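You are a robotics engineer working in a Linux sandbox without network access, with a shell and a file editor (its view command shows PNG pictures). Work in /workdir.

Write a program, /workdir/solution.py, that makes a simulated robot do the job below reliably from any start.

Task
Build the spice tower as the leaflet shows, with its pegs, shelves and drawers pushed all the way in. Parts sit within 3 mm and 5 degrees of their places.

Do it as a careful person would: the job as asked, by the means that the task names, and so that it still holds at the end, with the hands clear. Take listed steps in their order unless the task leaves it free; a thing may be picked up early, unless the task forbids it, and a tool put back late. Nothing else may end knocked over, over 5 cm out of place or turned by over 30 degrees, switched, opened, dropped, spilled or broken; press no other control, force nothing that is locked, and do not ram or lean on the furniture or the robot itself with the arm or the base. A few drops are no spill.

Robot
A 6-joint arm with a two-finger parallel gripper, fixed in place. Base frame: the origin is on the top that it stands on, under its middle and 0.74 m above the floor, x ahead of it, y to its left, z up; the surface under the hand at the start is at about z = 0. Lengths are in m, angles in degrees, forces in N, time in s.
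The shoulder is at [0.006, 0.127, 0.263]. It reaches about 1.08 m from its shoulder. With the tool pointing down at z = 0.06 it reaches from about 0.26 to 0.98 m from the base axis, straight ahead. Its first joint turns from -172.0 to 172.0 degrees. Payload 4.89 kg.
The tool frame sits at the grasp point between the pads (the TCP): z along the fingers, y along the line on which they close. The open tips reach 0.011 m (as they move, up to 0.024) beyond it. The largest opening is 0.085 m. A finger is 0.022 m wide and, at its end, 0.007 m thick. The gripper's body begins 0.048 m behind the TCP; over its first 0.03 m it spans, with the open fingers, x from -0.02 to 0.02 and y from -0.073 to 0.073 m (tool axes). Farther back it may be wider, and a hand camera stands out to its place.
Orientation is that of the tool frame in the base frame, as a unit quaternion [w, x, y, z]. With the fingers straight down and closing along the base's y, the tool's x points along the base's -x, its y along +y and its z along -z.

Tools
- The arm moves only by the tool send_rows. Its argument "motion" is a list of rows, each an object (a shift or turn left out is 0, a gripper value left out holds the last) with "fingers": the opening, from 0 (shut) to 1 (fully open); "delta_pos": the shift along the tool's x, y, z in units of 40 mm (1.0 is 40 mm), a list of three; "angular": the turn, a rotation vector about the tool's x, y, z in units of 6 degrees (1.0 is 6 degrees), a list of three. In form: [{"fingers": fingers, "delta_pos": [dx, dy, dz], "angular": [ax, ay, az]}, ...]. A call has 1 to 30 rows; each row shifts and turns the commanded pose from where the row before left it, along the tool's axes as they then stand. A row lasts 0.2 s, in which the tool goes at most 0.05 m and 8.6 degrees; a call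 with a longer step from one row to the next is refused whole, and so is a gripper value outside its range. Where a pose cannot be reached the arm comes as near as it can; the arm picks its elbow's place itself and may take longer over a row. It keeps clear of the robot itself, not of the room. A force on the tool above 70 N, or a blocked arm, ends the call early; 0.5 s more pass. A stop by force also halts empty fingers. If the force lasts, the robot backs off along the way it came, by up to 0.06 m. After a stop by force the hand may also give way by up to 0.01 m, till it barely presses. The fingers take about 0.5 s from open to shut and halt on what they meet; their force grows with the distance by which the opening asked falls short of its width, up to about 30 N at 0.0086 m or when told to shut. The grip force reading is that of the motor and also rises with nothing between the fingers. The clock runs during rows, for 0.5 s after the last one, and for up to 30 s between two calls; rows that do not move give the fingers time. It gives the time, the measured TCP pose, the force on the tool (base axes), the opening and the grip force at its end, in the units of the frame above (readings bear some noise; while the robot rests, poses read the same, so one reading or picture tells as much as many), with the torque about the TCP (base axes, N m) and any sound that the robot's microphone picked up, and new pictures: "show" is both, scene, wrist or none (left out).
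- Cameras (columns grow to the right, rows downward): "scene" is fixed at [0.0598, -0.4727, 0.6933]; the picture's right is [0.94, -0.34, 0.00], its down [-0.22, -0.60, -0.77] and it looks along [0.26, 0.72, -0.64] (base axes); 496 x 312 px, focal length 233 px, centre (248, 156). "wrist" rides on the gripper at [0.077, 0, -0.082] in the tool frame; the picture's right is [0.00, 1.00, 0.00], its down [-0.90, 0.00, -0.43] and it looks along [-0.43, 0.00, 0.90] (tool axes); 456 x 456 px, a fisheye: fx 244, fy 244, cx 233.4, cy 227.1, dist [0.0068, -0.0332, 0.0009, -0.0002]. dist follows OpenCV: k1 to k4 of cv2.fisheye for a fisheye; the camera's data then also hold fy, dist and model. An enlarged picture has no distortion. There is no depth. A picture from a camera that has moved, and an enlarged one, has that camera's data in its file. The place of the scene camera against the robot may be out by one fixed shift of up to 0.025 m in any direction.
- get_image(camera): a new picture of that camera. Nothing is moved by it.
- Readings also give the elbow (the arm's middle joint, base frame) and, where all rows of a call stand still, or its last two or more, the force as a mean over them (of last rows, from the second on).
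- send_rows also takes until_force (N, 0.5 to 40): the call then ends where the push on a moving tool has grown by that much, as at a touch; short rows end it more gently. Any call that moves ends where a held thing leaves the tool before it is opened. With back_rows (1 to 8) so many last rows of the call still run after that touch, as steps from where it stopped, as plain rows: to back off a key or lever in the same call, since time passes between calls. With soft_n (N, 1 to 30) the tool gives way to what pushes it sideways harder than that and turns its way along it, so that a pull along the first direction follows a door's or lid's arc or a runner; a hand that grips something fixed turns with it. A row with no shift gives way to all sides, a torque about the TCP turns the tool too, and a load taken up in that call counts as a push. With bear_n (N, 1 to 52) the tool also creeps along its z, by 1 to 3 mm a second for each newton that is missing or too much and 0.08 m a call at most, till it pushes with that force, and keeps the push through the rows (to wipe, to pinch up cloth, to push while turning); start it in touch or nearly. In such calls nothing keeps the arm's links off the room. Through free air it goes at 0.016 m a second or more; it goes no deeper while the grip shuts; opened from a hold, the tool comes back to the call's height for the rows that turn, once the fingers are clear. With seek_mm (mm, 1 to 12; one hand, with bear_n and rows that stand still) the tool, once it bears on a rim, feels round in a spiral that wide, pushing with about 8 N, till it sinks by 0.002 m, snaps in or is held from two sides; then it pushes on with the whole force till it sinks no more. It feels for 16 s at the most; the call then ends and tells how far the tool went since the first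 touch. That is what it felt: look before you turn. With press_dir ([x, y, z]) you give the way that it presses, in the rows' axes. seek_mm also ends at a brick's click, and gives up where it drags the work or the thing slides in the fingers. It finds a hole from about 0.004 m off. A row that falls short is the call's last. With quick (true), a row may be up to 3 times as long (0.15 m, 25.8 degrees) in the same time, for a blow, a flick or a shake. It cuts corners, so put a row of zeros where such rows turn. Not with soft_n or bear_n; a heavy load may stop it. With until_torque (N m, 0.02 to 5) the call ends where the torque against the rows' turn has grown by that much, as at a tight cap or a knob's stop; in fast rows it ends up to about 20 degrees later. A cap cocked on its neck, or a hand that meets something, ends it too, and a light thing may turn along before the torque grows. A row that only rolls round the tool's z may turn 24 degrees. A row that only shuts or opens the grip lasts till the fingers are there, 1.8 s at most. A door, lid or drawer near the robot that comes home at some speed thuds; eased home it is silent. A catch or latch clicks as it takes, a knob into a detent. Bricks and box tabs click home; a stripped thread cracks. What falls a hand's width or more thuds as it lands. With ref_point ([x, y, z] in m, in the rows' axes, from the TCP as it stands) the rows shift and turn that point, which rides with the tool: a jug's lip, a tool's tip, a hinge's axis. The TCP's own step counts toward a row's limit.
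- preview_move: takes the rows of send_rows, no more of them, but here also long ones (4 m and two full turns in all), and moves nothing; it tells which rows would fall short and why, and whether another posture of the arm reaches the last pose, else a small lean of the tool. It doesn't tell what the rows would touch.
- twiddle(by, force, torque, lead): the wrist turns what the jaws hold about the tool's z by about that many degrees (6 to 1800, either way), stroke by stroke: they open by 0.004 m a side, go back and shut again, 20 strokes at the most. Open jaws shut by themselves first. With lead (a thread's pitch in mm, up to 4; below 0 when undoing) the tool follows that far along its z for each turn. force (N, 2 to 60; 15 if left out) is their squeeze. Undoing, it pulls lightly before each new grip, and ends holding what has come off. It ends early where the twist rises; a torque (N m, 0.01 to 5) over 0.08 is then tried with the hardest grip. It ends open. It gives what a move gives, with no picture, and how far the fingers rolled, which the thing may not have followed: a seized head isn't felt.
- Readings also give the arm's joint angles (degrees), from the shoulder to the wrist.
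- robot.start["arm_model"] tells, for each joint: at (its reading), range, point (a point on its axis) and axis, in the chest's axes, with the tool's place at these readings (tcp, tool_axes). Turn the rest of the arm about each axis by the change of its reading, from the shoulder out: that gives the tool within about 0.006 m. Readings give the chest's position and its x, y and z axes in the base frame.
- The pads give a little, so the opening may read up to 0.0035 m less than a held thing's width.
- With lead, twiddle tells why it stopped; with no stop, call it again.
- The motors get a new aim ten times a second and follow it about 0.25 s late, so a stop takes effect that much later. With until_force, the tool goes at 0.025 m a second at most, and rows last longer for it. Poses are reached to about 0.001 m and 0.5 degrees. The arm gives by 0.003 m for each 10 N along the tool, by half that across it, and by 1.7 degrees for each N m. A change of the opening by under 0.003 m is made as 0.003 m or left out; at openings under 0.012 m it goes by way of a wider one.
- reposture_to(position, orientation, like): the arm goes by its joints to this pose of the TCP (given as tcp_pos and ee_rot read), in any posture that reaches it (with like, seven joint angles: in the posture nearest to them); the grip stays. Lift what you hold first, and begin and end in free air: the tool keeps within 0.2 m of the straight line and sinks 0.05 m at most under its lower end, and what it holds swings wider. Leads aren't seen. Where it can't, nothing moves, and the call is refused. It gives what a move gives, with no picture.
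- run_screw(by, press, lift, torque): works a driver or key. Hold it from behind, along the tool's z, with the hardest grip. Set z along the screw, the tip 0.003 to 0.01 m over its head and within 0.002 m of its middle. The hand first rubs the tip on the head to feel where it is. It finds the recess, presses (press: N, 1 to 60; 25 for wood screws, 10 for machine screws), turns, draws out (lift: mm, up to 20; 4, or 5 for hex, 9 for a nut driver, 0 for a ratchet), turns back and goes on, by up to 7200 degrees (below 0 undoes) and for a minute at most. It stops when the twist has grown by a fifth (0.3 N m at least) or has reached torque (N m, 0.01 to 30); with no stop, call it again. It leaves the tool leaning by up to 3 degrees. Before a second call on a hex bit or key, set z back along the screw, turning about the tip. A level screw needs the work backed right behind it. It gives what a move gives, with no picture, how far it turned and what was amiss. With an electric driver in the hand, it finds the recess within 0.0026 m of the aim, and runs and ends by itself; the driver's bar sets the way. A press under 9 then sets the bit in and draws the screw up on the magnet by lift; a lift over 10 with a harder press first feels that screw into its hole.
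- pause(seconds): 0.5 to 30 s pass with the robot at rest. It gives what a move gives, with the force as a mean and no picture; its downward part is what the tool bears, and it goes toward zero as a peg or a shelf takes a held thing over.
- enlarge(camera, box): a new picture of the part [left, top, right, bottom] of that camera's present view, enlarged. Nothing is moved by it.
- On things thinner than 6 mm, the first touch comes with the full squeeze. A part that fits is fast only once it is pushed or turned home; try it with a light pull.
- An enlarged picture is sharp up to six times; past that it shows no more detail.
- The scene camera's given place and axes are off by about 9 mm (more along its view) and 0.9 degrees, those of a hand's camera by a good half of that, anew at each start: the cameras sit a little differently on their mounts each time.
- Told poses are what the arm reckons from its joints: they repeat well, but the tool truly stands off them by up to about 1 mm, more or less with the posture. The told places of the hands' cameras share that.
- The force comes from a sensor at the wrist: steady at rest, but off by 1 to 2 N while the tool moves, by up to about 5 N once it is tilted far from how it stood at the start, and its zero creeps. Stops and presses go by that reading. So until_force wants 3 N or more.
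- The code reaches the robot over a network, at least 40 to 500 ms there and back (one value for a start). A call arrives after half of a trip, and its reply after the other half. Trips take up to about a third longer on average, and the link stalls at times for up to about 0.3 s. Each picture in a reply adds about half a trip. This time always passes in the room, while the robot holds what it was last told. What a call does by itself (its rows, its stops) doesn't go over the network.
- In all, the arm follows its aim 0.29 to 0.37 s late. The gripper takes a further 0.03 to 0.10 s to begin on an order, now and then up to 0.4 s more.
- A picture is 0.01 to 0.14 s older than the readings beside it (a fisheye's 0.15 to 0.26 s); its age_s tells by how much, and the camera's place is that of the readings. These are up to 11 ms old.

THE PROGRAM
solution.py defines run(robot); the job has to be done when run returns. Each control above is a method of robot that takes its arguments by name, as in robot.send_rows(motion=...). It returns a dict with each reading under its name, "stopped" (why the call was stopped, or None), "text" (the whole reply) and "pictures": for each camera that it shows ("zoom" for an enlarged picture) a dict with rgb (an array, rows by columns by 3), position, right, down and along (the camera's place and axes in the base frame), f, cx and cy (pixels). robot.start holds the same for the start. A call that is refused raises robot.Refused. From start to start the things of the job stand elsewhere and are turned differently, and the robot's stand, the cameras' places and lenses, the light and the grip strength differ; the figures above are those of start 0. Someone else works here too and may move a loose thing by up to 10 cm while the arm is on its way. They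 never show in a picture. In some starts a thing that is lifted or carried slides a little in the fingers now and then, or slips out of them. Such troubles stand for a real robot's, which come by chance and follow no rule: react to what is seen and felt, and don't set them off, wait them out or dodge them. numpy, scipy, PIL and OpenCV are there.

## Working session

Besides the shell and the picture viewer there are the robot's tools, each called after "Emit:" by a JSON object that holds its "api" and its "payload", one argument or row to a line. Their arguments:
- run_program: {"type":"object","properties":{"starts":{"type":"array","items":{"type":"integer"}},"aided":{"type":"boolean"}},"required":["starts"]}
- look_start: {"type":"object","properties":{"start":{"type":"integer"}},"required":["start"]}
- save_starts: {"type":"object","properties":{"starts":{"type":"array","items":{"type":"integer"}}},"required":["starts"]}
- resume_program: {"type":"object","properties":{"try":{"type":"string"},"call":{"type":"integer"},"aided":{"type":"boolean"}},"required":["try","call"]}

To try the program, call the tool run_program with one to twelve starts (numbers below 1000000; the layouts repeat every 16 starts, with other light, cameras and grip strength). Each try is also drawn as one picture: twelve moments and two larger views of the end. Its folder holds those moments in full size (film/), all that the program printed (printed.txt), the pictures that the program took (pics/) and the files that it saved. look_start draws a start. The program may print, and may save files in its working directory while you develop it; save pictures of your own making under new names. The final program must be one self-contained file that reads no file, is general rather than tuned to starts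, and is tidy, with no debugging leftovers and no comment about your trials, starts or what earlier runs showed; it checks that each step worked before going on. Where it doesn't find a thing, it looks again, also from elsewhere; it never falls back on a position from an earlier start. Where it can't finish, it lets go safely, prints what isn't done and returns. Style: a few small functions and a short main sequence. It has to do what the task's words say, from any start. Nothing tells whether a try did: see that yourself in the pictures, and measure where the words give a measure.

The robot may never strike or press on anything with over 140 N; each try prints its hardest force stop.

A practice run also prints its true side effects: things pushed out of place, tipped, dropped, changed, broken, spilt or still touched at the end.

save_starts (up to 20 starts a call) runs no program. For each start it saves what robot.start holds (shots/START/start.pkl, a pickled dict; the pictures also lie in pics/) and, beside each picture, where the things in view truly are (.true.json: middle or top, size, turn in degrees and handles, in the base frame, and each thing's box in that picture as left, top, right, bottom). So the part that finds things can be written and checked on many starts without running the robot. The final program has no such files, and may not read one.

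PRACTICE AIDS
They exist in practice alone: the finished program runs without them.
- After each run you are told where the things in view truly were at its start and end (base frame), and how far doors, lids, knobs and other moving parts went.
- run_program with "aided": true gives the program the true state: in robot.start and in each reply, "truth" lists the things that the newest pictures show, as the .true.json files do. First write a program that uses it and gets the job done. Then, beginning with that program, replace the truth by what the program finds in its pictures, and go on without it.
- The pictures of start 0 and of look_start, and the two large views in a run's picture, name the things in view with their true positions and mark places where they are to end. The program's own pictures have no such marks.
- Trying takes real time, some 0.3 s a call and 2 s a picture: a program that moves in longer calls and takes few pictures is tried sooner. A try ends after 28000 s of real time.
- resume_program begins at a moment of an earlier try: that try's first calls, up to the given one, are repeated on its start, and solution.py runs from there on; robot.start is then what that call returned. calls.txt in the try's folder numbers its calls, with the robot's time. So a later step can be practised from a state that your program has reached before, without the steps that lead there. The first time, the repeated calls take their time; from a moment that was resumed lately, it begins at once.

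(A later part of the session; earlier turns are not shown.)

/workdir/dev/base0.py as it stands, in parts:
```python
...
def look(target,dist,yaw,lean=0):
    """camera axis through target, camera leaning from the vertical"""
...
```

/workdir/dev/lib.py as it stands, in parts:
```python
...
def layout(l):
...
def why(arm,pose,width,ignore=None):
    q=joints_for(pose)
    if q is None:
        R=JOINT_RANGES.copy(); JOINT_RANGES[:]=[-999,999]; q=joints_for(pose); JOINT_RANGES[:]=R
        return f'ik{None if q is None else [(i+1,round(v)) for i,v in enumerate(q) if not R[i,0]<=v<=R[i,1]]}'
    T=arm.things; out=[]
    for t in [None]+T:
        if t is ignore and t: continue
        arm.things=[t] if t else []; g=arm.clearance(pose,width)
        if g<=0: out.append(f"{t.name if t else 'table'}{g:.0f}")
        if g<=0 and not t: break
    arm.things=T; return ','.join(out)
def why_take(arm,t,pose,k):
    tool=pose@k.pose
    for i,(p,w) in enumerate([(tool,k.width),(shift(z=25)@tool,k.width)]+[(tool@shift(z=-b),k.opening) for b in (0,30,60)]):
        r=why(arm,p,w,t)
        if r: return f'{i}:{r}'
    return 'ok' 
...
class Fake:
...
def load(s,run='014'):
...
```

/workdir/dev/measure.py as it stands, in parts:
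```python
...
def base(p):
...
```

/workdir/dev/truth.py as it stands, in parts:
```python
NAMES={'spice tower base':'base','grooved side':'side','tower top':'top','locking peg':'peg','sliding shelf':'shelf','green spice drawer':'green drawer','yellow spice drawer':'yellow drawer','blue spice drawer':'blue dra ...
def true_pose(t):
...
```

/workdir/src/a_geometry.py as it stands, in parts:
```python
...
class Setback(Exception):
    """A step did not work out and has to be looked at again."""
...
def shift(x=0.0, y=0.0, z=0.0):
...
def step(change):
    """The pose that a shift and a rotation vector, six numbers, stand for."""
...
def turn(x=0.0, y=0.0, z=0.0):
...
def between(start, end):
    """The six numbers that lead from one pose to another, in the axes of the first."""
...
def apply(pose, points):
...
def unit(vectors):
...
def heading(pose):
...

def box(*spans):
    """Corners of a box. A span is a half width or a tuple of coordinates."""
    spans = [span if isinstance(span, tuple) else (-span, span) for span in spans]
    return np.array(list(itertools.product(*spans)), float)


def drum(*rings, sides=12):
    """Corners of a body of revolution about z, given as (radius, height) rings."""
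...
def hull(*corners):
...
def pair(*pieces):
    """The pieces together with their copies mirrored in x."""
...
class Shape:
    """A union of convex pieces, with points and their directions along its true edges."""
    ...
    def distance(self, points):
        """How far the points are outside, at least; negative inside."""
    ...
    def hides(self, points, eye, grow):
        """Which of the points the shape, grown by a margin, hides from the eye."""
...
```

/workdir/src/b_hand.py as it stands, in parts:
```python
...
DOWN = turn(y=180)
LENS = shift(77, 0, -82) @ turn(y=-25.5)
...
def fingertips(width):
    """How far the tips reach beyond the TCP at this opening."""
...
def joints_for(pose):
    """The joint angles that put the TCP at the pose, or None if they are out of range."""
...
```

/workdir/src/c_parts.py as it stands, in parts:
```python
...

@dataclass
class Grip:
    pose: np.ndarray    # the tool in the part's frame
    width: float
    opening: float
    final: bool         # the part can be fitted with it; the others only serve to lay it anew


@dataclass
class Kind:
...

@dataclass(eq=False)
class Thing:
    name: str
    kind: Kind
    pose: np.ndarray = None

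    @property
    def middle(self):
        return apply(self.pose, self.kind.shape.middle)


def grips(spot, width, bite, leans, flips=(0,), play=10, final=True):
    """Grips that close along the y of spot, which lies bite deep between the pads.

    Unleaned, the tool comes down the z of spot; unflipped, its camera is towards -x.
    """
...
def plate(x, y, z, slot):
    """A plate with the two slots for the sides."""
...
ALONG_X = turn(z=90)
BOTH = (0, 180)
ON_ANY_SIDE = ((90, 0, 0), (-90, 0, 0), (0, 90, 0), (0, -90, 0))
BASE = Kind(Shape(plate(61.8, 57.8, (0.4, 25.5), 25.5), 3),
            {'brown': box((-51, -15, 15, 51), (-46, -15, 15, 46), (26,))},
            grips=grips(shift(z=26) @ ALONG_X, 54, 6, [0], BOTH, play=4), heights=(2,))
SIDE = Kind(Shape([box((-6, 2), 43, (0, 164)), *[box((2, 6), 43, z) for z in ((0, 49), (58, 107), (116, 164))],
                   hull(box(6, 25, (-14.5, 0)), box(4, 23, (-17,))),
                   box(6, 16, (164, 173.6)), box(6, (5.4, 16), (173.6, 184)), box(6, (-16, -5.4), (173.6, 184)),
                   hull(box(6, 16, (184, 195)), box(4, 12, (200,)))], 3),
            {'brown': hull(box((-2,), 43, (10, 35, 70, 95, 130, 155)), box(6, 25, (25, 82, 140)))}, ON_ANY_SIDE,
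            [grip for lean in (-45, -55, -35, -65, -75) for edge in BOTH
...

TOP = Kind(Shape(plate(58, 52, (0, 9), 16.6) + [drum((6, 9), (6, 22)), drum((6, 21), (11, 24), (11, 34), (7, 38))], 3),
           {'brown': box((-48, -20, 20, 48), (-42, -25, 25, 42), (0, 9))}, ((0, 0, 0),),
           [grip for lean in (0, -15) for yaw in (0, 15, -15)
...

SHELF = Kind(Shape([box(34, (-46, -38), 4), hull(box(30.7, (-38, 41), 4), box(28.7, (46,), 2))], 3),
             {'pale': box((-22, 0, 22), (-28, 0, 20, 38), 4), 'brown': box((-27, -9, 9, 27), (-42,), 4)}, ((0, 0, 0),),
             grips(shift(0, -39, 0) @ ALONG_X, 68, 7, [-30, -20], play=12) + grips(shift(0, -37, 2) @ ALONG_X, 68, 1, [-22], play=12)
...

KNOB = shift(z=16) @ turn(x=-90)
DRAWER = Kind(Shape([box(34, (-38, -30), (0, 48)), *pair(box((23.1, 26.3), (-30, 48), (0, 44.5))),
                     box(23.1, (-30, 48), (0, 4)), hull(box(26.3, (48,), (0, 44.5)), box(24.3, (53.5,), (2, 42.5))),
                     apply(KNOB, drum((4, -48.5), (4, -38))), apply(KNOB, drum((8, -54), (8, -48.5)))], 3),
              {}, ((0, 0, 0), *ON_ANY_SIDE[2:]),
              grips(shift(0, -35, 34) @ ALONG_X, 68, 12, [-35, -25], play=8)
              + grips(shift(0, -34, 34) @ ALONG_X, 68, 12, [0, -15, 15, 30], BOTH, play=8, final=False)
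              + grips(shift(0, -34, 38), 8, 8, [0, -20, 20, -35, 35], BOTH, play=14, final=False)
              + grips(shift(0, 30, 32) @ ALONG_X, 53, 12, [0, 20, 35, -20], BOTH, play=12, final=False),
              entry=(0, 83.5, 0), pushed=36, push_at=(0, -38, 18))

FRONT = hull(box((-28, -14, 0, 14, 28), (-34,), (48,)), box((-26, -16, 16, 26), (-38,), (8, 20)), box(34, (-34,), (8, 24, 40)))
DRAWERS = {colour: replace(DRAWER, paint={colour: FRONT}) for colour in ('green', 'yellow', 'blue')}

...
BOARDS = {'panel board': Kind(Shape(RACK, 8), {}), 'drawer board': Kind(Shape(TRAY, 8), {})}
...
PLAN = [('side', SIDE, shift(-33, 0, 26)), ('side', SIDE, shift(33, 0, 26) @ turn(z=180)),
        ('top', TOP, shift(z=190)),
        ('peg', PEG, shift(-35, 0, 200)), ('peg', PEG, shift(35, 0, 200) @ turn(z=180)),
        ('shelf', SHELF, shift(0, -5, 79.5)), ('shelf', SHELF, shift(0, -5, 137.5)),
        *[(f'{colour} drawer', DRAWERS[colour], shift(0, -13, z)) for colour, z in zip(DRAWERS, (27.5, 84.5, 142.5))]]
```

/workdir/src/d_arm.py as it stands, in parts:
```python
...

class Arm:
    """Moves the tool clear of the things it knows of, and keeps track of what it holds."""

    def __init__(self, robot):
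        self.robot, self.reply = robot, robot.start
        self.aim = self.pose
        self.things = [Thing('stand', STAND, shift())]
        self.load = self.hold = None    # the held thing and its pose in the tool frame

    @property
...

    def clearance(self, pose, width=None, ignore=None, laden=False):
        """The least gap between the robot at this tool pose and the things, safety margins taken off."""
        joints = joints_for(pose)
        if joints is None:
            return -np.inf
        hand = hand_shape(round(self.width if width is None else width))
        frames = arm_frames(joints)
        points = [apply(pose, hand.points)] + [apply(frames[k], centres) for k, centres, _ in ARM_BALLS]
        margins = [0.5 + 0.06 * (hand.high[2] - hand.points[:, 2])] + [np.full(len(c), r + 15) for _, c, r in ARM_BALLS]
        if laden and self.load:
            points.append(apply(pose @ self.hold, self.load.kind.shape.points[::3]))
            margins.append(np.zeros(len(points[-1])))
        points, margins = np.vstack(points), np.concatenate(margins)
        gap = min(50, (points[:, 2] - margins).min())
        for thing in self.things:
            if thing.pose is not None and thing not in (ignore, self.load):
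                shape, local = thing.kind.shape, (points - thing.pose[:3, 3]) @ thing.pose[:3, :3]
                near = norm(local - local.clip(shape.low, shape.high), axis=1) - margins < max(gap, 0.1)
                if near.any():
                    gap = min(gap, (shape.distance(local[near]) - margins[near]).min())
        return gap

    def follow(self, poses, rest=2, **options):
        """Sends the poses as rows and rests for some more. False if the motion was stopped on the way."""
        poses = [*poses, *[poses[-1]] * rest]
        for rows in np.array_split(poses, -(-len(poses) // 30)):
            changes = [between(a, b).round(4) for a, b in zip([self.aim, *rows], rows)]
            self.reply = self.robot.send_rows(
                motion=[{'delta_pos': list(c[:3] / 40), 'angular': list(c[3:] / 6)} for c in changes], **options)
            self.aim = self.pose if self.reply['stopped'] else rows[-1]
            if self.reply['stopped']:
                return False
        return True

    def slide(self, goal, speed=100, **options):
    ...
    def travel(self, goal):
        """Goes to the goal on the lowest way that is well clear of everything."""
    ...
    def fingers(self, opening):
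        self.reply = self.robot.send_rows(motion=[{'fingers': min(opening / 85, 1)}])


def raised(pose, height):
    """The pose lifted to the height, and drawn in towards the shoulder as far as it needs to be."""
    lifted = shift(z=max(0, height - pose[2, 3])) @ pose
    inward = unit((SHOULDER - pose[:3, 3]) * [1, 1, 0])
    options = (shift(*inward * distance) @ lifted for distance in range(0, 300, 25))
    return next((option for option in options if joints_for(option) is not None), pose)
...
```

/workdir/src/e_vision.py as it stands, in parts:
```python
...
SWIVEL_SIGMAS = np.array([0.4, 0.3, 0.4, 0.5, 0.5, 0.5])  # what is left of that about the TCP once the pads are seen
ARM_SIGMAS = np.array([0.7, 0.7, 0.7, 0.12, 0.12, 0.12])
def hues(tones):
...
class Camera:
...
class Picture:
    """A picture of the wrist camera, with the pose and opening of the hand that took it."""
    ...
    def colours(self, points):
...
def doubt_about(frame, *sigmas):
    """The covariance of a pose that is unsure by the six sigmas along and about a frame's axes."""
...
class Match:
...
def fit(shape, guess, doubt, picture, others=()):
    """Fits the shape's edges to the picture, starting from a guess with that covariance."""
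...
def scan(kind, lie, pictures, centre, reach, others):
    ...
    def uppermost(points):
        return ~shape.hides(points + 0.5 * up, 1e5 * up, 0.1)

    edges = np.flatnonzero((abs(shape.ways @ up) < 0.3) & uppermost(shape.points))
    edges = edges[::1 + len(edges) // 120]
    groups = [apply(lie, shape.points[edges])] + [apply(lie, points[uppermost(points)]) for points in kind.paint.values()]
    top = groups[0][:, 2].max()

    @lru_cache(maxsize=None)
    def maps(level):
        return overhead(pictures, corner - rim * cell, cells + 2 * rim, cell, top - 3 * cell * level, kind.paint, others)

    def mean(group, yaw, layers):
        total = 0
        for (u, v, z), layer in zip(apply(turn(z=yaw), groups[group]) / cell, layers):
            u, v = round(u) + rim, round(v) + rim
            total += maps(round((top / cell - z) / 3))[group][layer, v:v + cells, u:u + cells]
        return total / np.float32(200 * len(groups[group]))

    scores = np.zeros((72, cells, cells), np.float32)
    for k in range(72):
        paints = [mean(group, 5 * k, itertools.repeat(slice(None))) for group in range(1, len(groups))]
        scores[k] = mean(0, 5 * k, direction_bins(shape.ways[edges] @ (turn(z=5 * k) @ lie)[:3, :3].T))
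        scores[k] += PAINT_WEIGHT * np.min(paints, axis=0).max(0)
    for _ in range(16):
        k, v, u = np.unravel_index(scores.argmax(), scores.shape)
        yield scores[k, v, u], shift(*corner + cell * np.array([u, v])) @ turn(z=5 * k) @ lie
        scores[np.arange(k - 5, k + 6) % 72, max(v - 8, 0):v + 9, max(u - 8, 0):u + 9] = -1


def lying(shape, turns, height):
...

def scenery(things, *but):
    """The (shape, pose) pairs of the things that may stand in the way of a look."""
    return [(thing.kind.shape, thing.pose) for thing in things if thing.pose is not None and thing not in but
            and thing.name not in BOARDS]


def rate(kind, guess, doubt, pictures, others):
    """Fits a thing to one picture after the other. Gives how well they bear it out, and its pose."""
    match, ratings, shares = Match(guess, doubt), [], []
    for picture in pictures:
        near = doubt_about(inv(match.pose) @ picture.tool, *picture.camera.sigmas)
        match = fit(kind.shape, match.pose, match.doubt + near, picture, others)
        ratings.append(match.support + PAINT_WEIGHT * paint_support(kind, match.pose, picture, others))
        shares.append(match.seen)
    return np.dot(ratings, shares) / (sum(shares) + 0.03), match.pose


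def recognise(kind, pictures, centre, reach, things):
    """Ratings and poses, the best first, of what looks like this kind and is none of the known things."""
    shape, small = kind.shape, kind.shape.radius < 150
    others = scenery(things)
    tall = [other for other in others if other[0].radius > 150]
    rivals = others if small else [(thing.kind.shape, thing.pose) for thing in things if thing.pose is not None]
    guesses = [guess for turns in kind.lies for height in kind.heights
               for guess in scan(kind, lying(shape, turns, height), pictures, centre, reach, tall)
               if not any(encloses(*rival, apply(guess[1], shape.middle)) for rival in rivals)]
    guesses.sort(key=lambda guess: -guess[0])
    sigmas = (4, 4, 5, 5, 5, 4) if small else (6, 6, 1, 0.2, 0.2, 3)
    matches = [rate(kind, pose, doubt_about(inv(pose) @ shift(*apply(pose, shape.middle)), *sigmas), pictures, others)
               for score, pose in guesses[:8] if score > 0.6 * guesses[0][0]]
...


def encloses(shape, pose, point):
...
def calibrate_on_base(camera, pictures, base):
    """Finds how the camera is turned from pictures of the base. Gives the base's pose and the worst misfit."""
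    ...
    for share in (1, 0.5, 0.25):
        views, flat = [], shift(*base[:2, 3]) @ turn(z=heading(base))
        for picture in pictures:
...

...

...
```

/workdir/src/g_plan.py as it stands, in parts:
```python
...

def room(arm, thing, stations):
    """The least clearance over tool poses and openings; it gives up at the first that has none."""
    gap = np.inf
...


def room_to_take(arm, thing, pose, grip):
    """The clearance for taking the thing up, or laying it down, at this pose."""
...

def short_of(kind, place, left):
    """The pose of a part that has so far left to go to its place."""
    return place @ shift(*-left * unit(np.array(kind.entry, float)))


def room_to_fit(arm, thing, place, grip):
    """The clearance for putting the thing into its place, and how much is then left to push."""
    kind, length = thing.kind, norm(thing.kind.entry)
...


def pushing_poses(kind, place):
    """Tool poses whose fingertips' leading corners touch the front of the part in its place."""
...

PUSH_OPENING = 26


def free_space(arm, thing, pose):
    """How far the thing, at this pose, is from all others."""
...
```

```bash
cd /workdir
python3 - <<'E'
s=open('src/c_parts.py').read()
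i,j=s.index("KNOB = shift"),s.index("DRAWERS = {")
s=s[:i]+'''KNOB = shift(z=16) @ turn(x=-90)
DRAWER = Kind(Shape([box(33.6, (-36.5, -28.8), (0.3, 47.5)), *pair(box((22.9, 26.1), (-28.8, 48.5), (0.3, 44.4))),
                     box(22.9, (-28.8, 48.5), (0.3, 4.5)), hull(box(26.1, (48.5,), (0.3, 44.4)), box(24, (53.8,), (2, 42.2))),
                     apply(KNOB, drum((4, -47.3), (4, -36.5))), apply(KNOB, drum((8, -52.7), (8, -47.3)))], 3),
              {}, ((0, 0, 0), *ON_ANY_SIDE[2:]),
              grips(shift(0, -34, 34) @ ALONG_X, 68, 12, [-35, -25], play=8)
              + grips(shift(0, -33, 34) @ ALONG_X, 68, 12, [0, -15, 15, 30], BOTH, play=8, final=False)
              + grips(shift(0, -33, 38), 8, 8, [0, -20, 20, -35, 35], BOTH, play=14, final=False)
              + grips(shift(0, 30, 32) @ ALONG_X, 53, 12, [0, 20, 35, -20], BOTH, play=12, final=False),
              entry=(0, 83, 0), pushed=36, push_at=(0, -37, 18))

FRONT = hull(box((-28, -14, 0, 14, 28), (-33,), (47.5,)), box((-26, -16, 16, 26), (-36.5,), (8, 20)), box(33.6, (-33,), (8, 24, 40)))
'''+s[j:]
s=s.replace("shift(0, -13, z))","shift(0, -14, z))").replace("shift(-35, 0, 200))","shift(-35, 0, 200.5))").replace("shift(35, 0, 200) @","shift(35, 0, 200.5) @")
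s=s.replace("box(34, (-46, -38), 4), hull(box(30.7, (-38, 41), 4), box(28.7, (46,), 2))], 3)","box(33.8, (-45.8, -38), 3.8), hull(box(30.5, (-38, 42), 3.8), box(28.7, (46,), 2))], 3)").replace("(-28, 0, 20, 38), 4), 'brown': box((-27, -9, 9, 27), (-42,), 4)","(-28, 0, 20, 38), 3.8), 'brown': box((-27, -9, 9, 27), (-42,), 3.8)")
s=s.replace("(-46, -15, 15, 46), (26,))","(-46, -15, 15, 46), (25.5,))")
s=s.replace("plate(58, 52, (0, 9), 16.6) + [drum((6, 9), (6, 22))","plate(58, 52, (0, 9.3), 16.6) + [drum((6, 9.3), (6, 22))").replace("(-42, -25, 25, 42), (0, 9))","(-42, -25, 25, 42), (0, 9.3))")
open('src/c_parts.py','w').write(s)
E
cat > dev/w8.py <<'E'
exec(open('/workdir/dev/lib.py').read())
E=pickle.load(open('dev/errors.pkl','rb')); ims=[]
for s in (32,33,37,39,41,43,44,46):
    L,P,cam=load(s); cam.error=E[s]
    b=[true_pose(t) for e in L for t in e['truth'] if NAMES.get(t['name'])=='base'][0]; out=[]
    for p in P['base']:
        for f,face in enumerate((b,b@turn(z=180))):
            c=unit(apply(inv(face),p.eye)-[0,-58,13])[1]
            if c<-.15:
                lab=hues(p.colours(apply(face,box(tuple(range(-22,23,4)),(-58,),(8,10.5,13,15.5,18))))); out_=hues(p.colours(apply(face,box((-52,-46,-40,-34,34,40,46,52),(-58,),(8,13,18)))))
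                d=lab.mean(0)-out_.mean(0); out.append(f'{f}:{-c:.2f} {d.round(2)}')
    print(s,*out)
E
python3 dev/w8.py
```

```text
32 0:0.38 [ 0.25  0.   -0.13]
33 0:0.20 [ 0.01  0.1  -0.12] 0:0.37 [ 0.24  0.07 -0.16] 1:0.15 [-0.    0.03  0.  ]
37 0:0.38 [ 0.22  0.03 -0.16] 1:0.34 [-0.05  0.03 -0.01] 1:0.19 [-0.08  0.01 -0.01]
39 1:0.39 [-0.03  0.02 -0.  ] 0:0.44 [ 0.22  0.04 -0.12]
41 1:0.35 [-0.08  0.01  0.02]
43 1:0.42 [-0.    0.03 -0.  ] 0:0.38 [ 0.29  0.08 -0.18]
44 0:0.31 [ 0.23  0.08 -0.26]
46 1:0.29 [-0.01  0.02 -0.  ] 1:0.29 [-0.    0.03 -0.01]
```

```bash
cd /workdir && python3 - <<'E'
s=open('src/c_parts.py').read()
s=s.replace('''    pose: np.ndarray = None

    @property
    def middle(self):
        return apply(self.pose, self.kind.shape.middle)
''','''    pose: np.ndarray
    lost: bool = False    # it is no longer at this pose

    @property
    def middle(self):
        return apply(self.pose, self.kind.shape.middle)
''')
s+='''

@lru_cache(maxsize=None)
def carcass(count):
    """The shape of the base with so many of its sides and top."""
    return Shape(BASE.shape.pieces + [apply(place, piece) for _, kind, place in PLAN[:count] for piece in kind.shape.pieces], 3)


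class Tower:
    """The base, and the parts that are in it with their poses against it."""

    def __init__(self, base):
        self.base, self.parts = base, {}

    def stand_at(self, pose):
        self.base.pose = pose
        for thing, place in self.parts.items():
            thing.pose = pose @ place

    def add(self, thing):
        self.parts[thing] = inv(self.base.pose) @ thing.pose
'''
open('src/c_parts.py','w').write(s)

s=open('src/a_geometry.py').read()
s=s.replace('''def box(*spans):''','''def levelled(pose):
    """The pose set flat on the table."""
    return shift(*pose[:2, 3]) @ turn(z=heading(pose))


def box(*spans):''')
open('src/a_geometry.py','w').write(s)

s=open('src/d_arm.py').read()
s=s.replace('''        self.load = self.hold = None    # the held thing and its pose in the tool frame
''','''        self.load = self.grip = self.hold = None    # the held thing, its grip, and its pose in the tool frame
''')
s=s.replace('''    def clearance(self, pose''','''    @property
    def force(self):
        return np.array(self.reply['contact_force'])

    def known(self, *but):
        """The things that lie about in known places."""
        return [thing for thing in self.things if not thing.lost and thing not in (self.load, *but)]

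    def clearance(self, pose''')
i,j=s.index("        gap = min(50, (points"),s.index("    def follow(")
s=s[:i]+'''        gap, astray = min(50, (points[:, 2] - margins).min()), points[:, 2] - margins < SAFE_HEIGHT
        solid = self.known(ignore)
        for thing in self.things:
            shape, local = thing.kind.shape, (points - thing.pose[:3, 3]) @ thing.pose[:3, :3]
            outside = local - local.clip(shape.low, shape.high)
            astray &= norm(outside @ thing.pose[:2, :3].T, axis=1) + margins > ELBOW_ROOM
            near = norm(outside, axis=1) - margins < max(gap, 0.1)
            if thing in solid and near.any():
                gap = min(gap, (shape.distance(local[near]) - margins[near]).min())
        return min(gap, (points[astray, 2] - margins[astray] - SAFE_HEIGHT).min(initial=gap))

'''+s[j:]
s=s.replace('''class Arm:''','''SAFE_HEIGHT, ELBOW_ROOM = 300, 220    # below that height the arm stays so near to the things of the job


class Arm:''')
s=s.replace('''            if self.reply['stopped']:
                return False
        return True
''','''            if self.load and self.width < self.grip.width - 5:
                thing = self.release()
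                thing.lost = True
                raise Setback(f'the {thing.name} slipped out of the fingers')
            if self.reply['stopped']:
                return False
        return True
''')
s=s.replace('''        self.reply = self.robot.send_rows(motion=[{'fingers': min(opening / 85, 1)}])
''','''        self.reply = self.robot.send_rows(motion=[{'fingers': min(opening / 85, 1)}])

    def release(self):
        """Takes note that the load is no longer held, and gives it."""
        thing, self.load = self.load, None
        thing.pose = self.pose @ self.hold
        return thing
''')
open('src/d_arm.py','w').write(s)

s=open('src/e_vision.py').read()
i,j=s.index("def scenery("),s.index("def rate(")
s=s[:i]+'''def scenery(things):
    """The (shape, pose) pairs of those things that may stand in the way of a look."""
    return [(thing.kind.shape, thing.pose) for thing in things if thing.kind not in BOARDS.values()]


def doubt_at_rest(shape, pose, *sigmas):
    """The covariance of a pose that is unsure along and about the base frame's axes through the shape's middle."""
    return doubt_about(inv(pose) @ shift(*apply(pose, shape.middle)), *sigmas)


'''+s[j:]
s=s.replace("for thing in things if thing.pose is not None]\n    guesses","for thing in things]\n    guesses")
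s=s.replace("rate(kind, pose, doubt_about(inv(pose) @ shift(*apply(pose, shape.middle)), *sigmas), pictures, others)","rate(kind, pose, doubt_at_rest(shape, pose, *sigmas), pictures, others)")
s=s.replace("views, flat = [], shift(*base[:2, 3]) @ turn(z=heading(base))","views, flat = [], levelled(base)")
open('src/e_vision.py','w').write(s)
s=open('src/c_parts.py').read()
s=s.replace("@dataclass\nclass Kind","@dataclass(eq=False)\nclass Kind").replace("@dataclass\nclass Grip","@dataclass(eq=False)\nclass Grip")
open('src/c_parts.py','w').write(s)
E
cat > src/f_eyes.py <<'E'


# ---------------------------------------------------------------- looking

ALL_ROUND = range(0, 360, 20)
SURE, STILL_THERE = 0.5, 0.2    # the rating of a thing that is found, and the support for one where it was thought to be


class Eyes:
    """Takes the wrist camera to things, finds them and measures them."""

    def __init__(self, arm):
        self.arm, self.camera = arm, Camera(shift(), SWIVEL_SIGMAS)
        self.first = Picture(arm.reply['pictures']['wrist'], self.camera, arm.pose, arm.width)

    def picture(self, points=None):
        """The whole view, or the part of it that has these points, enlarged."""
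        arm, size = self.arm, len(self.first.tones)
        if points is None:
            data = arm.robot.get_image(camera='wrist')['pictures']['wrist']
        else:
            pixels = self.first.pixels(apply(self.first.tool @ inv(arm.pose), points)).clip(0, size)
            half = np.clip(np.ptp(pixels, axis=0).max() / 2 + 10, size / 12, 160)
            middle = ((pixels.min(0) + pixels.max(0)) / 2).clip(half, size - half)
            data = arm.robot.enlarge(camera='wrist', box=[int(v) for v in np.r_[middle - half, middle + half]])['pictures']['zoom']
        return Picture(data, self.camera, arm.pose, arm.width)

    def in_the_way(self, *but):
        held = [(self.arm.load.kind.shape, self.arm.pose @ self.arm.hold)] if self.arm.load not in (None, *but) else []
        return scenery(self.arm.known(*but)) + held

    def go_to_see(self, target, distance, slants, yaws, earlier):
        """Takes the camera to the nearest free place with a new view of the target. False if there is none."""
        arm, now = self.arm, joints_for(self.arm.aim)
        options = []
        for (rank, slant), yaw in itertools.product(enumerate(slants), yaws):
            lens = shift(*target) @ turn(z=yaw) @ turn(y=-slant) @ DOWN @ shift(z=-distance) @ turn(y=-12)
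            joints = joints_for(lens @ inv(LENS))
            fresh = all(unit(lens[:3, 3] - target) @ unit(picture.eye - target) < 0.86 for picture in earlier)
            if joints is not None and fresh:
                options.append((abs(joints - (joints if now is None else now)).max() + 70 * rank, lens))
        for _, lens in sorted(options, key=lambda option: option[0]):
            hidden = any(shape.hides(apply(inv(pose), [target]), apply(inv(pose), lens[:3, 3]), 3)[0]
                         for shape, pose in scenery(arm.known()) if not encloses(shape, pose, target))
            if not hidden and arm.clearance(lens @ inv(LENS), laden=True) > 15:
                arm.travel(lens @ inv(LENS))
                return True
        return False

    def views(self, target, radius, distance, count=2, slants=(25, 12, 40, 55), yaws=ALL_ROUND):
        """Pictures of all within the radius of the target, from different sides."""
        pictures = []
        while len(pictures) < count and any(self.go_to_see(target, distance + more, slants, yaws, pictures) for more in (0, 80, 160)):
            across = np.array([self.arm.pose[:3, 1], np.cross(self.arm.pose[:3, 1], unit(target - apply(self.arm.pose, LENS[:3, 3])))])
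            pictures.append(self.picture(target + radius * np.vstack([across, -across])))
        return pictures

    def wide_views(self, spot):
        return self.views(spot * [1, 1, 0], 270, 400, slants=(12, 25, 40))

    def leads(self, thing, spot, pictures):
        """The three likeliest places for the thing in wide views of the spot."""
        places = []
        for _, pose in recognise(thing.kind, pictures, spot, 240, self.arm.known()) if pictures else []:
            middle = apply(pose, thing.kind.shape.middle)
            if all(norm(middle - place) > 25 for place in places):
                places.append(middle)
        return places[:3]

    def spot(self, thing, place):
        """Looks for a lost thing from close by. True if it lies about this place."""
        radius = thing.kind.shape.radius
        pictures = self.views(place, radius + 45, radius + 170)
        matches = recognise(thing.kind, pictures, place, 45, self.arm.known()) if pictures else []
        if matches and matches[0][0] > SURE:
            thing.pose, thing.lost = matches[0][1], False
        return not thing.lost

    def find(self, thing):
        """Measures the thing where it was last; if it is gone, searches around there and then all over the work."""
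        last = thing.middle.clip(max=(np.inf, np.inf, thing.kind.shape.radius / 2))
        thing.lost = True
        if self.spot(thing, last):
            return
        for spot in [last] + [other.middle for other in self.arm.things if other.kind in (BASE, *BOARDS.values())]:
            if any(self.spot(thing, place) for place in self.leads(thing, spot, self.wide_views(spot))):
                return
        raise Setback(f'the {thing.name} is nowhere to be seen')

    def find_front(self, base):
        """Turns the base's frame so that the label is at its front."""
        faces, reds = [base.pose, base.pose @ turn(z=180)], []
        for face in faces:
            yaws = heading(face) + 90 + np.array([0, -25, 25])
            pictures = self.views(apply(face, [0, -57, 13]), 70, 230, 1, (55, 42, 30), yaws)
            middle, ends = ([hues(picture.colours(apply(face, box(xs, (-58,), (8, 13, 18)))))[:, 2].mean() for picture in pictures]
                            for xs in (tuple(range(-22, 23, 4)), (-50, -42, -34, 34, 42, 50)))
            reds.append(middle[0] - ends[0] if pictures else -0.06)
        if abs(reds[0] - reds[1]) < 0.03:
            raise Setback('the label of the base cannot be made out')
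        base.pose = levelled(faces[np.argmin(reds)])

    def confirm(self, thing):
        """Checks from where the hand stands that the thing has not been moved, and measures it anew."""
        shape = thing.kind.shape
        picture = self.picture(apply(thing.pose, shape.corners))
        doubt = doubt_at_rest(shape, thing.pose, 1.5, 1.5, 0.7, 0.7, 0.7, 1.5)
        match = fit(shape, thing.pose, doubt, picture, self.in_the_way(thing))
        if match.support < STILL_THERE:
            thing.lost = True
            raise Setback(f'the {thing.name} is not where it was')
        thing.pose = match.pose

    def measure_hold(self):
        """Measures how the load sits in the fingers; it may have slid or swivelled between the pads."""
        arm, shape = self.arm, self.arm.load.kind.shape
        picture = self.picture(apply(arm.pose @ arm.hold, shape.corners))
        pads = inv(arm.hold) @ shift(z=fingertips(arm.width) - 8)
        matches = [fit(shape, arm.pose @ arm.hold, doubt_about(pads, *sigmas), picture)
                   for sigmas in ((1, 0.5, 1, 0.5, 1.5, 1), (4, 0.5, 4, 1, 8, 3))]
        match = matches[int(matches[1].support > matches[0].support + 0.04)]
        if match.support < STILL_THERE:
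            raise Setback(f'the {arm.load.name} does not sit right in the fingers')
        arm.hold = inv(arm.pose) @ match.pose

    def measure_tower(self, tower, picture=None):
        """Measures where the tower stands, as seen from where the hand is now."""
        count, guess = min(len(tower.parts), 3), levelled(tower.base.pose)
        picture = picture or self.picture(apply(guess, carcass(count).corners))
        others = self.in_the_way(tower.base, *list(tower.parts)[:count])
        matches = [fit(carcass(count), guess, np.diag(np.square([spread, spread, 0.3, 0.1, 0.1, spread / 2]))
                       + doubt_about(inv(guess) @ picture.tool, *ARM_SIGMAS), picture, others) for spread in (1, 8)]
        match = matches[int(matches[1].support > matches[0].support + 0.04)]
        if match.support < STILL_THERE and match.seen > 0.05:
            tower.base.lost = True
            raise Setback('the tower is not where it was')
        tower.stand_at(match.pose)

    def inspect(self, tower, thing):
        """Measures how a part sits in the tower."""
        kind, ratings = thing.kind, []
        front = ((55, 45, 65), heading(tower.base.pose) + 90 + np.array([0, -20, 20, -40, 40]))
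        target = apply(thing.pose, np.add(kind.push_at, (0, 1, 0))) if kind.pushed else thing.middle
        for picture in self.views(target, 110, 270, 2, *front if kind.pushed else ()):
            self.measure_tower(tower, picture)
            doubt = np.diag(np.square([*0.7 + 4 * abs(unit(np.array(kind.entry, float))), 1, 1, 1]))
            match = fit(kind.shape, thing.pose, doubt, picture, self.in_the_way(thing))
            thing.pose = match.pose
            tower.add(thing)
            ratings.append(match.support)
        if ratings and max(ratings) < STILL_THERE:
            del tower.parts[thing]
            thing.lost = True
            raise Setback(f'the {thing.name} is not in its place')
E
python3 - <<'E'
s=open('/workdir/src/g_plan.py').read()
i=s.index("def pushing_poses(")
s=s[:i]+'''def pushing_pose(arm, thing, seat):
    """A tool pose whose fingertips' leading corners touch the front of the part in its seat, if one has room."""
    for lean, flip in ((-38, 0), (-50, 0), (-62, 180)):
        corner = shift(11 if flip == 0 else -11, 0, -fingertips(PUSH_OPENING))
        tool = seat @ shift(*thing.kind.push_at) @ ALONG_X @ turn(y=lean) @ turn(z=flip) @ DOWN @ corner
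        if room(arm, thing, [(shift(*-back * seat[:3, 1]) @ tool, PUSH_OPENING) for back in (4, 70)]) > 0:
            return tool


def free_space(arm, thing, pose):
    """How far the thing, at this pose, is from all others."""
    points = apply(pose, thing.kind.shape.points)
    return min(other.kind.shape.distance(apply(inv(other.pose), points)).min() for other in arm.known(thing))


def fitting_grips(arm, thing, seat):
    return [grip for grip in thing.kind.grips if grip.final and room_to_fit(arm, thing, seat, grip)[0] > 0]


def taking_grips(arm, thing, pose, candidates):
    return (grip for grip in candidates if room_to_take(arm, thing, pose, grip) > 0)


def choose_part(arm, loose, seat):
    """Which of these like parts to take for the seat, the grips that fit there, and one that takes it as it lies."""
    fitting = fitting_grips(arm, loose[0], seat)
    for thing in loose:
        for grip in taking_grips(arm, thing, thing.pose, fitting):
            return thing, fitting, grip
    return loose[0], fitting, None


def spare_places(arm, thing):
    """Poses on the boards' open halves where the thing could be laid down."""
    boards = [board for board in arm.things if board.name in BOARDS]
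    for board, x, yaw in itertools.product(boards, (55, 0, -55), range(0, 360, 30)):
        spot = board.pose @ shift(x, -55, 8) @ turn(z=yaw)
        if free_space(arm, thing, shift(z=12) @ spot @ thing.kind.rests[0]) > 10:
            yield spot


def regrip_plan(arm, loose, fitting):
    """A part, a grip and a pose to lay it down in, from which it can be taken for fitting."""
    for thing in loose:
        takers = list(taking_grips(arm, thing, thing.pose, thing.kind.grips))
        for final, spot in itertools.product(fitting, spare_places(arm, thing)) if takers else []:
            if room_to_take(arm, thing, spot @ thing.kind.rests[0], final) > 0:
                for rest in thing.kind.rests:
                    for grip in taking_grips(arm, thing, spot @ rest, takers):
                        return thing, grip, spot @ rest
    raise Setback(f'there is no way to take the {loose[0].name}')


def rehearse(arm, site):
    """How many parts have to be laid anew to build the tower at this site; infinite if the arm cannot do it."""
    stage = copy(arm)
    stage.things = [replace(thing, pose=site if thing.kind is BASE else thing.pose) for thing in arm.things]
    left, regrips = list(stage.things), 0
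    for name, kind, place in PLAN:
        thing, fitting, grip = choose_part(stage, [thing for thing in left if thing.name == name], site @ place)
        if not fitting or (kind is SIDE and not grip) or (kind.pushed and pushing_pose(stage, thing, site @ place) is None):
            return np.inf
        left.remove(thing)
        thing.pose, regrips = site @ place, regrips + (grip is None)
    return regrips


def workable(arm, site, slack):
    """Whether the tower can be built at this site, even if it stands a little off."""
    return all(rehearse(arm, site @ step(np.multiply(slack, (x, y, 0, 0, 0, z)))) < np.inf
               for x, y, z in ((0, 0, 0), (2, 2, 1), (-2, 2, -1), (2, -2, -1), (-2, -2, 1)))


def choose_site(arm, base):
    """A grip for the base and a site between the boards at which the tower can be built."""
    first, second = (thing.pose[:3, 3] for thing in arm.things if thing.name in BOARDS)
    gap = shift(*(first + second)[:2] / 2) @ turn(z=np.degrees(np.arctan2(*(second - first)[1::-1])))
    for yaw, x, y in sorted(itertools.product(range(-180, 180, 20), (0, -30, 30), (-20, 20, -60, 60)),
                            key=lambda site: abs(site[0]) + abs(site[1]) + abs(site[2]) / 2):
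        site = gap @ shift(x, y) @ turn(z=yaw - 90)
        if free_space(arm, base, site) > 15 and workable(arm, site, 5):
            for grip in taking_grips(arm, base, site, taking_grips(arm, base, base.pose, BASE.grips)):
                return grip, site
    raise Setback('there is no site at which the arm can build the tower')


def room_over_boards(arm):
    """Whether the arm's shoulder stays clear of the leaflet while the hand works over the boards."""
    spots = [apply(thing.pose, corner) for thing in arm.things if thing.name in BOARDS for corner in box(125, 125, (380,))]
    poses = [shift(*spot) @ turn(z=np.degrees(np.arctan2(spot[1], spot[0]))) @ DOWN for spot in spots]
    return all(arm.clearance(pose) > 3 for pose in poses if joints_for(pose) is not None)
'''
s=s.replace("def room(arm,","PUSH_OPENING = 26\n\n\ndef room(arm,").replace("def short_of(kind, place, left)","def short_of(kind, seat, left)").replace("left to go to its place.\"\"\"\n    return place @","left to go to its seat.\"\"\"\n    return seat @")
s=s.replace("def room_to_fit(arm, thing, place, grip)","def room_to_fit(arm, thing, seat, grip)").replace("into its place, and","into its seat, and").replace("short_of(kind, place,","short_of(kind, seat,")
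open('/workdir/src/g_plan.py','w').write(s)
E
cat > dev/t8.py <<'E'
exec(open('/workdir/dev/lib.py').read())
for l in map(int,sys.argv[1:]):
    arm=Arm(Fake(l)); T=layout(l); T.sort(key=lambda t:t.name!='panel board'); arm.things+=T; g={t.name:t for t in T}; t0=time.time(); out=[]
    home=g['leaflet'].pose
    for d in (0,60,-60,100,-100,140,-140,180,-180):
        g['leaflet'].pose=home@shift(d)
        if room_over_boards(arm): break
    out.append(f'leaf {d}'); b=g['base']
    out.append(f"stay {rehearse(arm,b.pose)} {workable(arm,b.pose,3)}")
    try:
        k,site=choose_site(arm,b); out.append(f"site {between(b.pose,site)[[0,1,5]].round()} regrips {rehearse(arm,site)} rel {between(g['panel board'].pose,site)[[0,1,5]].round()}")
    except Setback as e: out.append(str(e))
    print(l,*out,round(time.time()-t0),sep=' | ',flush=True)
E
(OMP_NUM_THREADS=1 python3 dev/t8.py 0 1 2 3 4 5 6 7 > /tmp/a.txt 2>&1 &  OMP_NUM_THREADS=1 python3 dev/t8.py 8 9 10 11 12 13 14 15 > /tmp/b.txt 2>&1; wait); cat /tmp/a.txt /tmp/b.txt
```

```text
0 | leaf 0 | stay inf False | site [30. 34. 37.] regrips 2 rel [247.  54. -82.] | 5
1 | leaf 0 | stay inf False | site [-35.  74.  76.] regrips 0 rel [273. -34. -93.] | 13
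2 | leaf -180 | stay inf False | site [ -1.  -0. 146.] regrips 4 rel [258.  20. -50.] | 13
3 | leaf -180 | stay 3 True | site [-10.  -1. 165.] regrips 3 rel [251.  24. -89.] | 9
4 | leaf -180 | stay 2 True | site [ 19. -17. 144.] regrips 2 rel [252.  38. -86.] | 10
5 | leaf -180 | stay inf False | there is no site at which the arm can build the tower | 23
6 | leaf -180 | stay inf False | site [-10.  25.  41.] regrips 2 rel [254.  24. -89.] | 5
7 | leaf -180 | stay inf False | there is no site at which the arm can build the tower | 57
8 | leaf -180 | stay inf False | there is no site at which the arm can build the tower | 13
9 | leaf 0 | stay inf False | site [ 31. -98. -78.] regrips 2 rel [245.  -7. -87.] | 4
10 | leaf 0 | stay inf False | site [ 6.  1. 23.] regrips 1 rel [248. -34. -93.] | 5
11 | leaf -180 | stay inf False | there is no site at which the arm can build the tower | 21
12 | leaf -180 | stay inf False | there is no site at which the arm can build the tower | 8
13 | leaf -180 | stay inf False | there is no site at which the arm can build the tower | 32
14 | leaf -180 | stay inf False | site [ -33.  -14. -110.] regrips 4 rel [259.  32. -47.] | 16
15 | leaf -180 | stay 3 True | site [ 67. -25. -13.] regrips 3 rel [243.  43. -85.] | 9
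```

```bash
cd /workdir && python3 - <<'E'
s=open('dev/lib.py').read()
i,j=s.index("    T=arm.things; out=[]"),s.index("def why_take")
s=s[:i]+'''    T=arm.things; out=[]; L=[t.lost for t in T]
    for t in [None]+T:
        if t is ignore and t or (t and L[T.index(t)]): continue
        for u in T: u.lost=u is not t
        g=arm.clearance(pose,width)
        if g<=0: out.append(f"{t.name if t else 'table/zone'}{g:.0f}")
        if g<=0 and not t: break
    for u,l in zip(T,L): u.lost=l
    return ','.join(out)
'''+s[j:]
open('dev/lib.py','w').write(s)
E
cat > dev/t9.py <<'E'
exec(open('/workdir/dev/lib.py').read())
for l in range(16):
    arm=Arm(Fake(l)); T=layout(l); T.sort(key=lambda t:t.name!='panel board'); arm.things+=T; g={t.name:t for t in T}
    spots = [apply(thing.pose, corner) for thing in arm.things if thing.name in BOARDS for corner in box(125, 125, (380,))]
    poses = [shift(*spot) @ turn(z=np.degrees(np.arctan2(spot[1], spot[0]))) @ DOWN for spot in spots]
    print(l,g['panel board'].pose[:2,3].round(),g['leaflet'].pose[:2,3].round(),[(round(joints_for(p)[0]),why(arm,p,40)) for p in poses if joints_for(p) is not None and why(arm,p,40)])
E
python3 dev/t9.py
```

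```text
0 [ 494. -187.] [478. 220.] []
1 [ 430. -743.] [ 131. -569.] []
2 [ 210. -480.] [ 507. -184.] [(-108, 'stand-19')]
3 [ 210. -480.] [ 465. -181.] [(-108, 'stand-19')]
4 [ 210. -480.] [ 464. -171.] [(-108, 'stand-19')]
5 [ 153. -416.] [ 404. -126.] [(-106, 'leaflet-61'), (-124, 'stand-46,leaflet-84')]
6 [ 201. -470.] [ 444. -176.] [(-110, 'stand-20')]
7 [ 198. -466.] [ 464. -184.] [(-103, 'leaflet-18'), (-110, 'stand-18,leaflet-24')]
8 [ 110. -480.] [ 379. -171.] [(-110, 'stand-6,leaflet-51'), (-124, 'stand-78,leaflet-87')]
9 [ 480. -690.] [ 175. -486.] []
10 [ 420. -740.] [ 134. -515.] []
11 [ 102. -419.] [ 383. -125.] [(-113, 'stand-20,leaflet-81'), (-132, 'stand-40,leaflet-82'), (-87, 'leaflet-11'), (-83, 'leaflet-4')]
12 [ 104. -427.] [ 391. -125.] [(-112, 'stand-13,leaflet-93'), (-130, 'stand-56,leaflet-60'), (-86, 'leaflet-33'), (-84, 'leaflet-30')]
13 [ 210. -430.] [ 499. -134.] [(-101, 'leaflet-8'), (-111, 'stand-12,leaflet-11')]
14 [ 160. -480.] [ 424. -182.] [(-105, 'leaflet-31'), (-116, 'stand-49,leaflet-56')]
15 [ 213. -477.] [ 460. -180.] [(-107, 'stand-16,leaflet-9')]
```

```bash
cd /workdir && python3 - <<'E'
s=open('src/g_plan.py').read()
s=s[:s.index("def room_over_boards")]+'''def hinders(arm, leaflet, pose):
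    """Whether the leaflet, at this pose, is in the way of the arm's shoulder while the hand is over the boards."""
    stage = copy(arm)
    stage.things = [replace(leaflet, pose=pose)]
    spots = [apply(thing.pose, spot) for thing in arm.things if thing.name in BOARDS for spot in box(70, 100, (400,))]
    tools = [shift(*spot) @ turn(z=np.degrees(np.arctan2(spot[1], spot[0]))) @ DOWN for spot in spots]
    stage.things += [replace(thing, lost=True) for thing in arm.things]
    return any(stage.clearance(tool) < 0 for tool in tools if arm.clearance(tool, ignore=leaflet) > 0)
'''
open('src/g_plan.py','w').write(s)
s=open('dev/t8.py').read()
s=s.replace("""        g['leaflet'].pose=home@shift(d)
        if room_over_boards(arm): break
""","""        if not hinders(arm,g['leaflet'],home@shift(d)): break
    g['leaflet'].pose=home@shift(d)
""")
open('dev/t8.py','w').write(s)
E
(OMP_NUM_THREADS=1 python3 dev/t8.py 2 3 4 5 6 7 8 > /tmp/a.txt 2>&1 &  OMP_NUM_THREADS=1 python3 dev/t8.py 11 12 13 14 15 > /tmp/b.txt 2>&1; wait); cat /tmp/a.txt /tmp/b.txt
```

```text
2 | leaf 0 | stay inf False | site [ 10. -39. 106.] regrips 3 rel [258.  60. -90.] | 8
3 | leaf 0 | stay 3 True | site [-10.  -1. 165.] regrips 3 rel [251.  24. -89.] | 10
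4 | leaf 0 | stay 2 True | site [ 19. -17. 144.] regrips 2 rel [252.  38. -86.] | 9
5 | leaf 140 | stay inf False | site [ -4. -95. -84.] regrips 1 rel [246. -43. -95.] | 4
6 | leaf 0 | stay inf False | site [-10.  25.  41.] regrips 2 rel [254.  24. -89.] | 4
7 | leaf 60 | stay inf False | site [-20.  37. 103.] regrips 2 rel [260.  40. -86.] | 4
8 | leaf 140 | stay inf False | site [ 3.  6. 87.] regrips 2 rel [248.  -3. -86.] | 4
11 | leaf 140 | stay inf False | site [  3. -15.  71.] regrips 2 rel [264.  -0. -86.] | 6
12 | leaf 140 | stay inf False | site [ -76.  -88. -131.] regrips 0 rel [254. -54. -89.] | 9
13 | leaf 60 | stay inf False | site [64. 40. 31.] regrips 1 rel [248.  -7. -87.] | 5
14 | leaf 60 | stay inf False | site [ -68.  -34. -150.] regrips 3 rel [261.  -8. -87.] | 5
15 | leaf 0 | stay 3 True | site [ 67. -25. -13.] regrips 3 rel [243.  43. -85.] | 9
```

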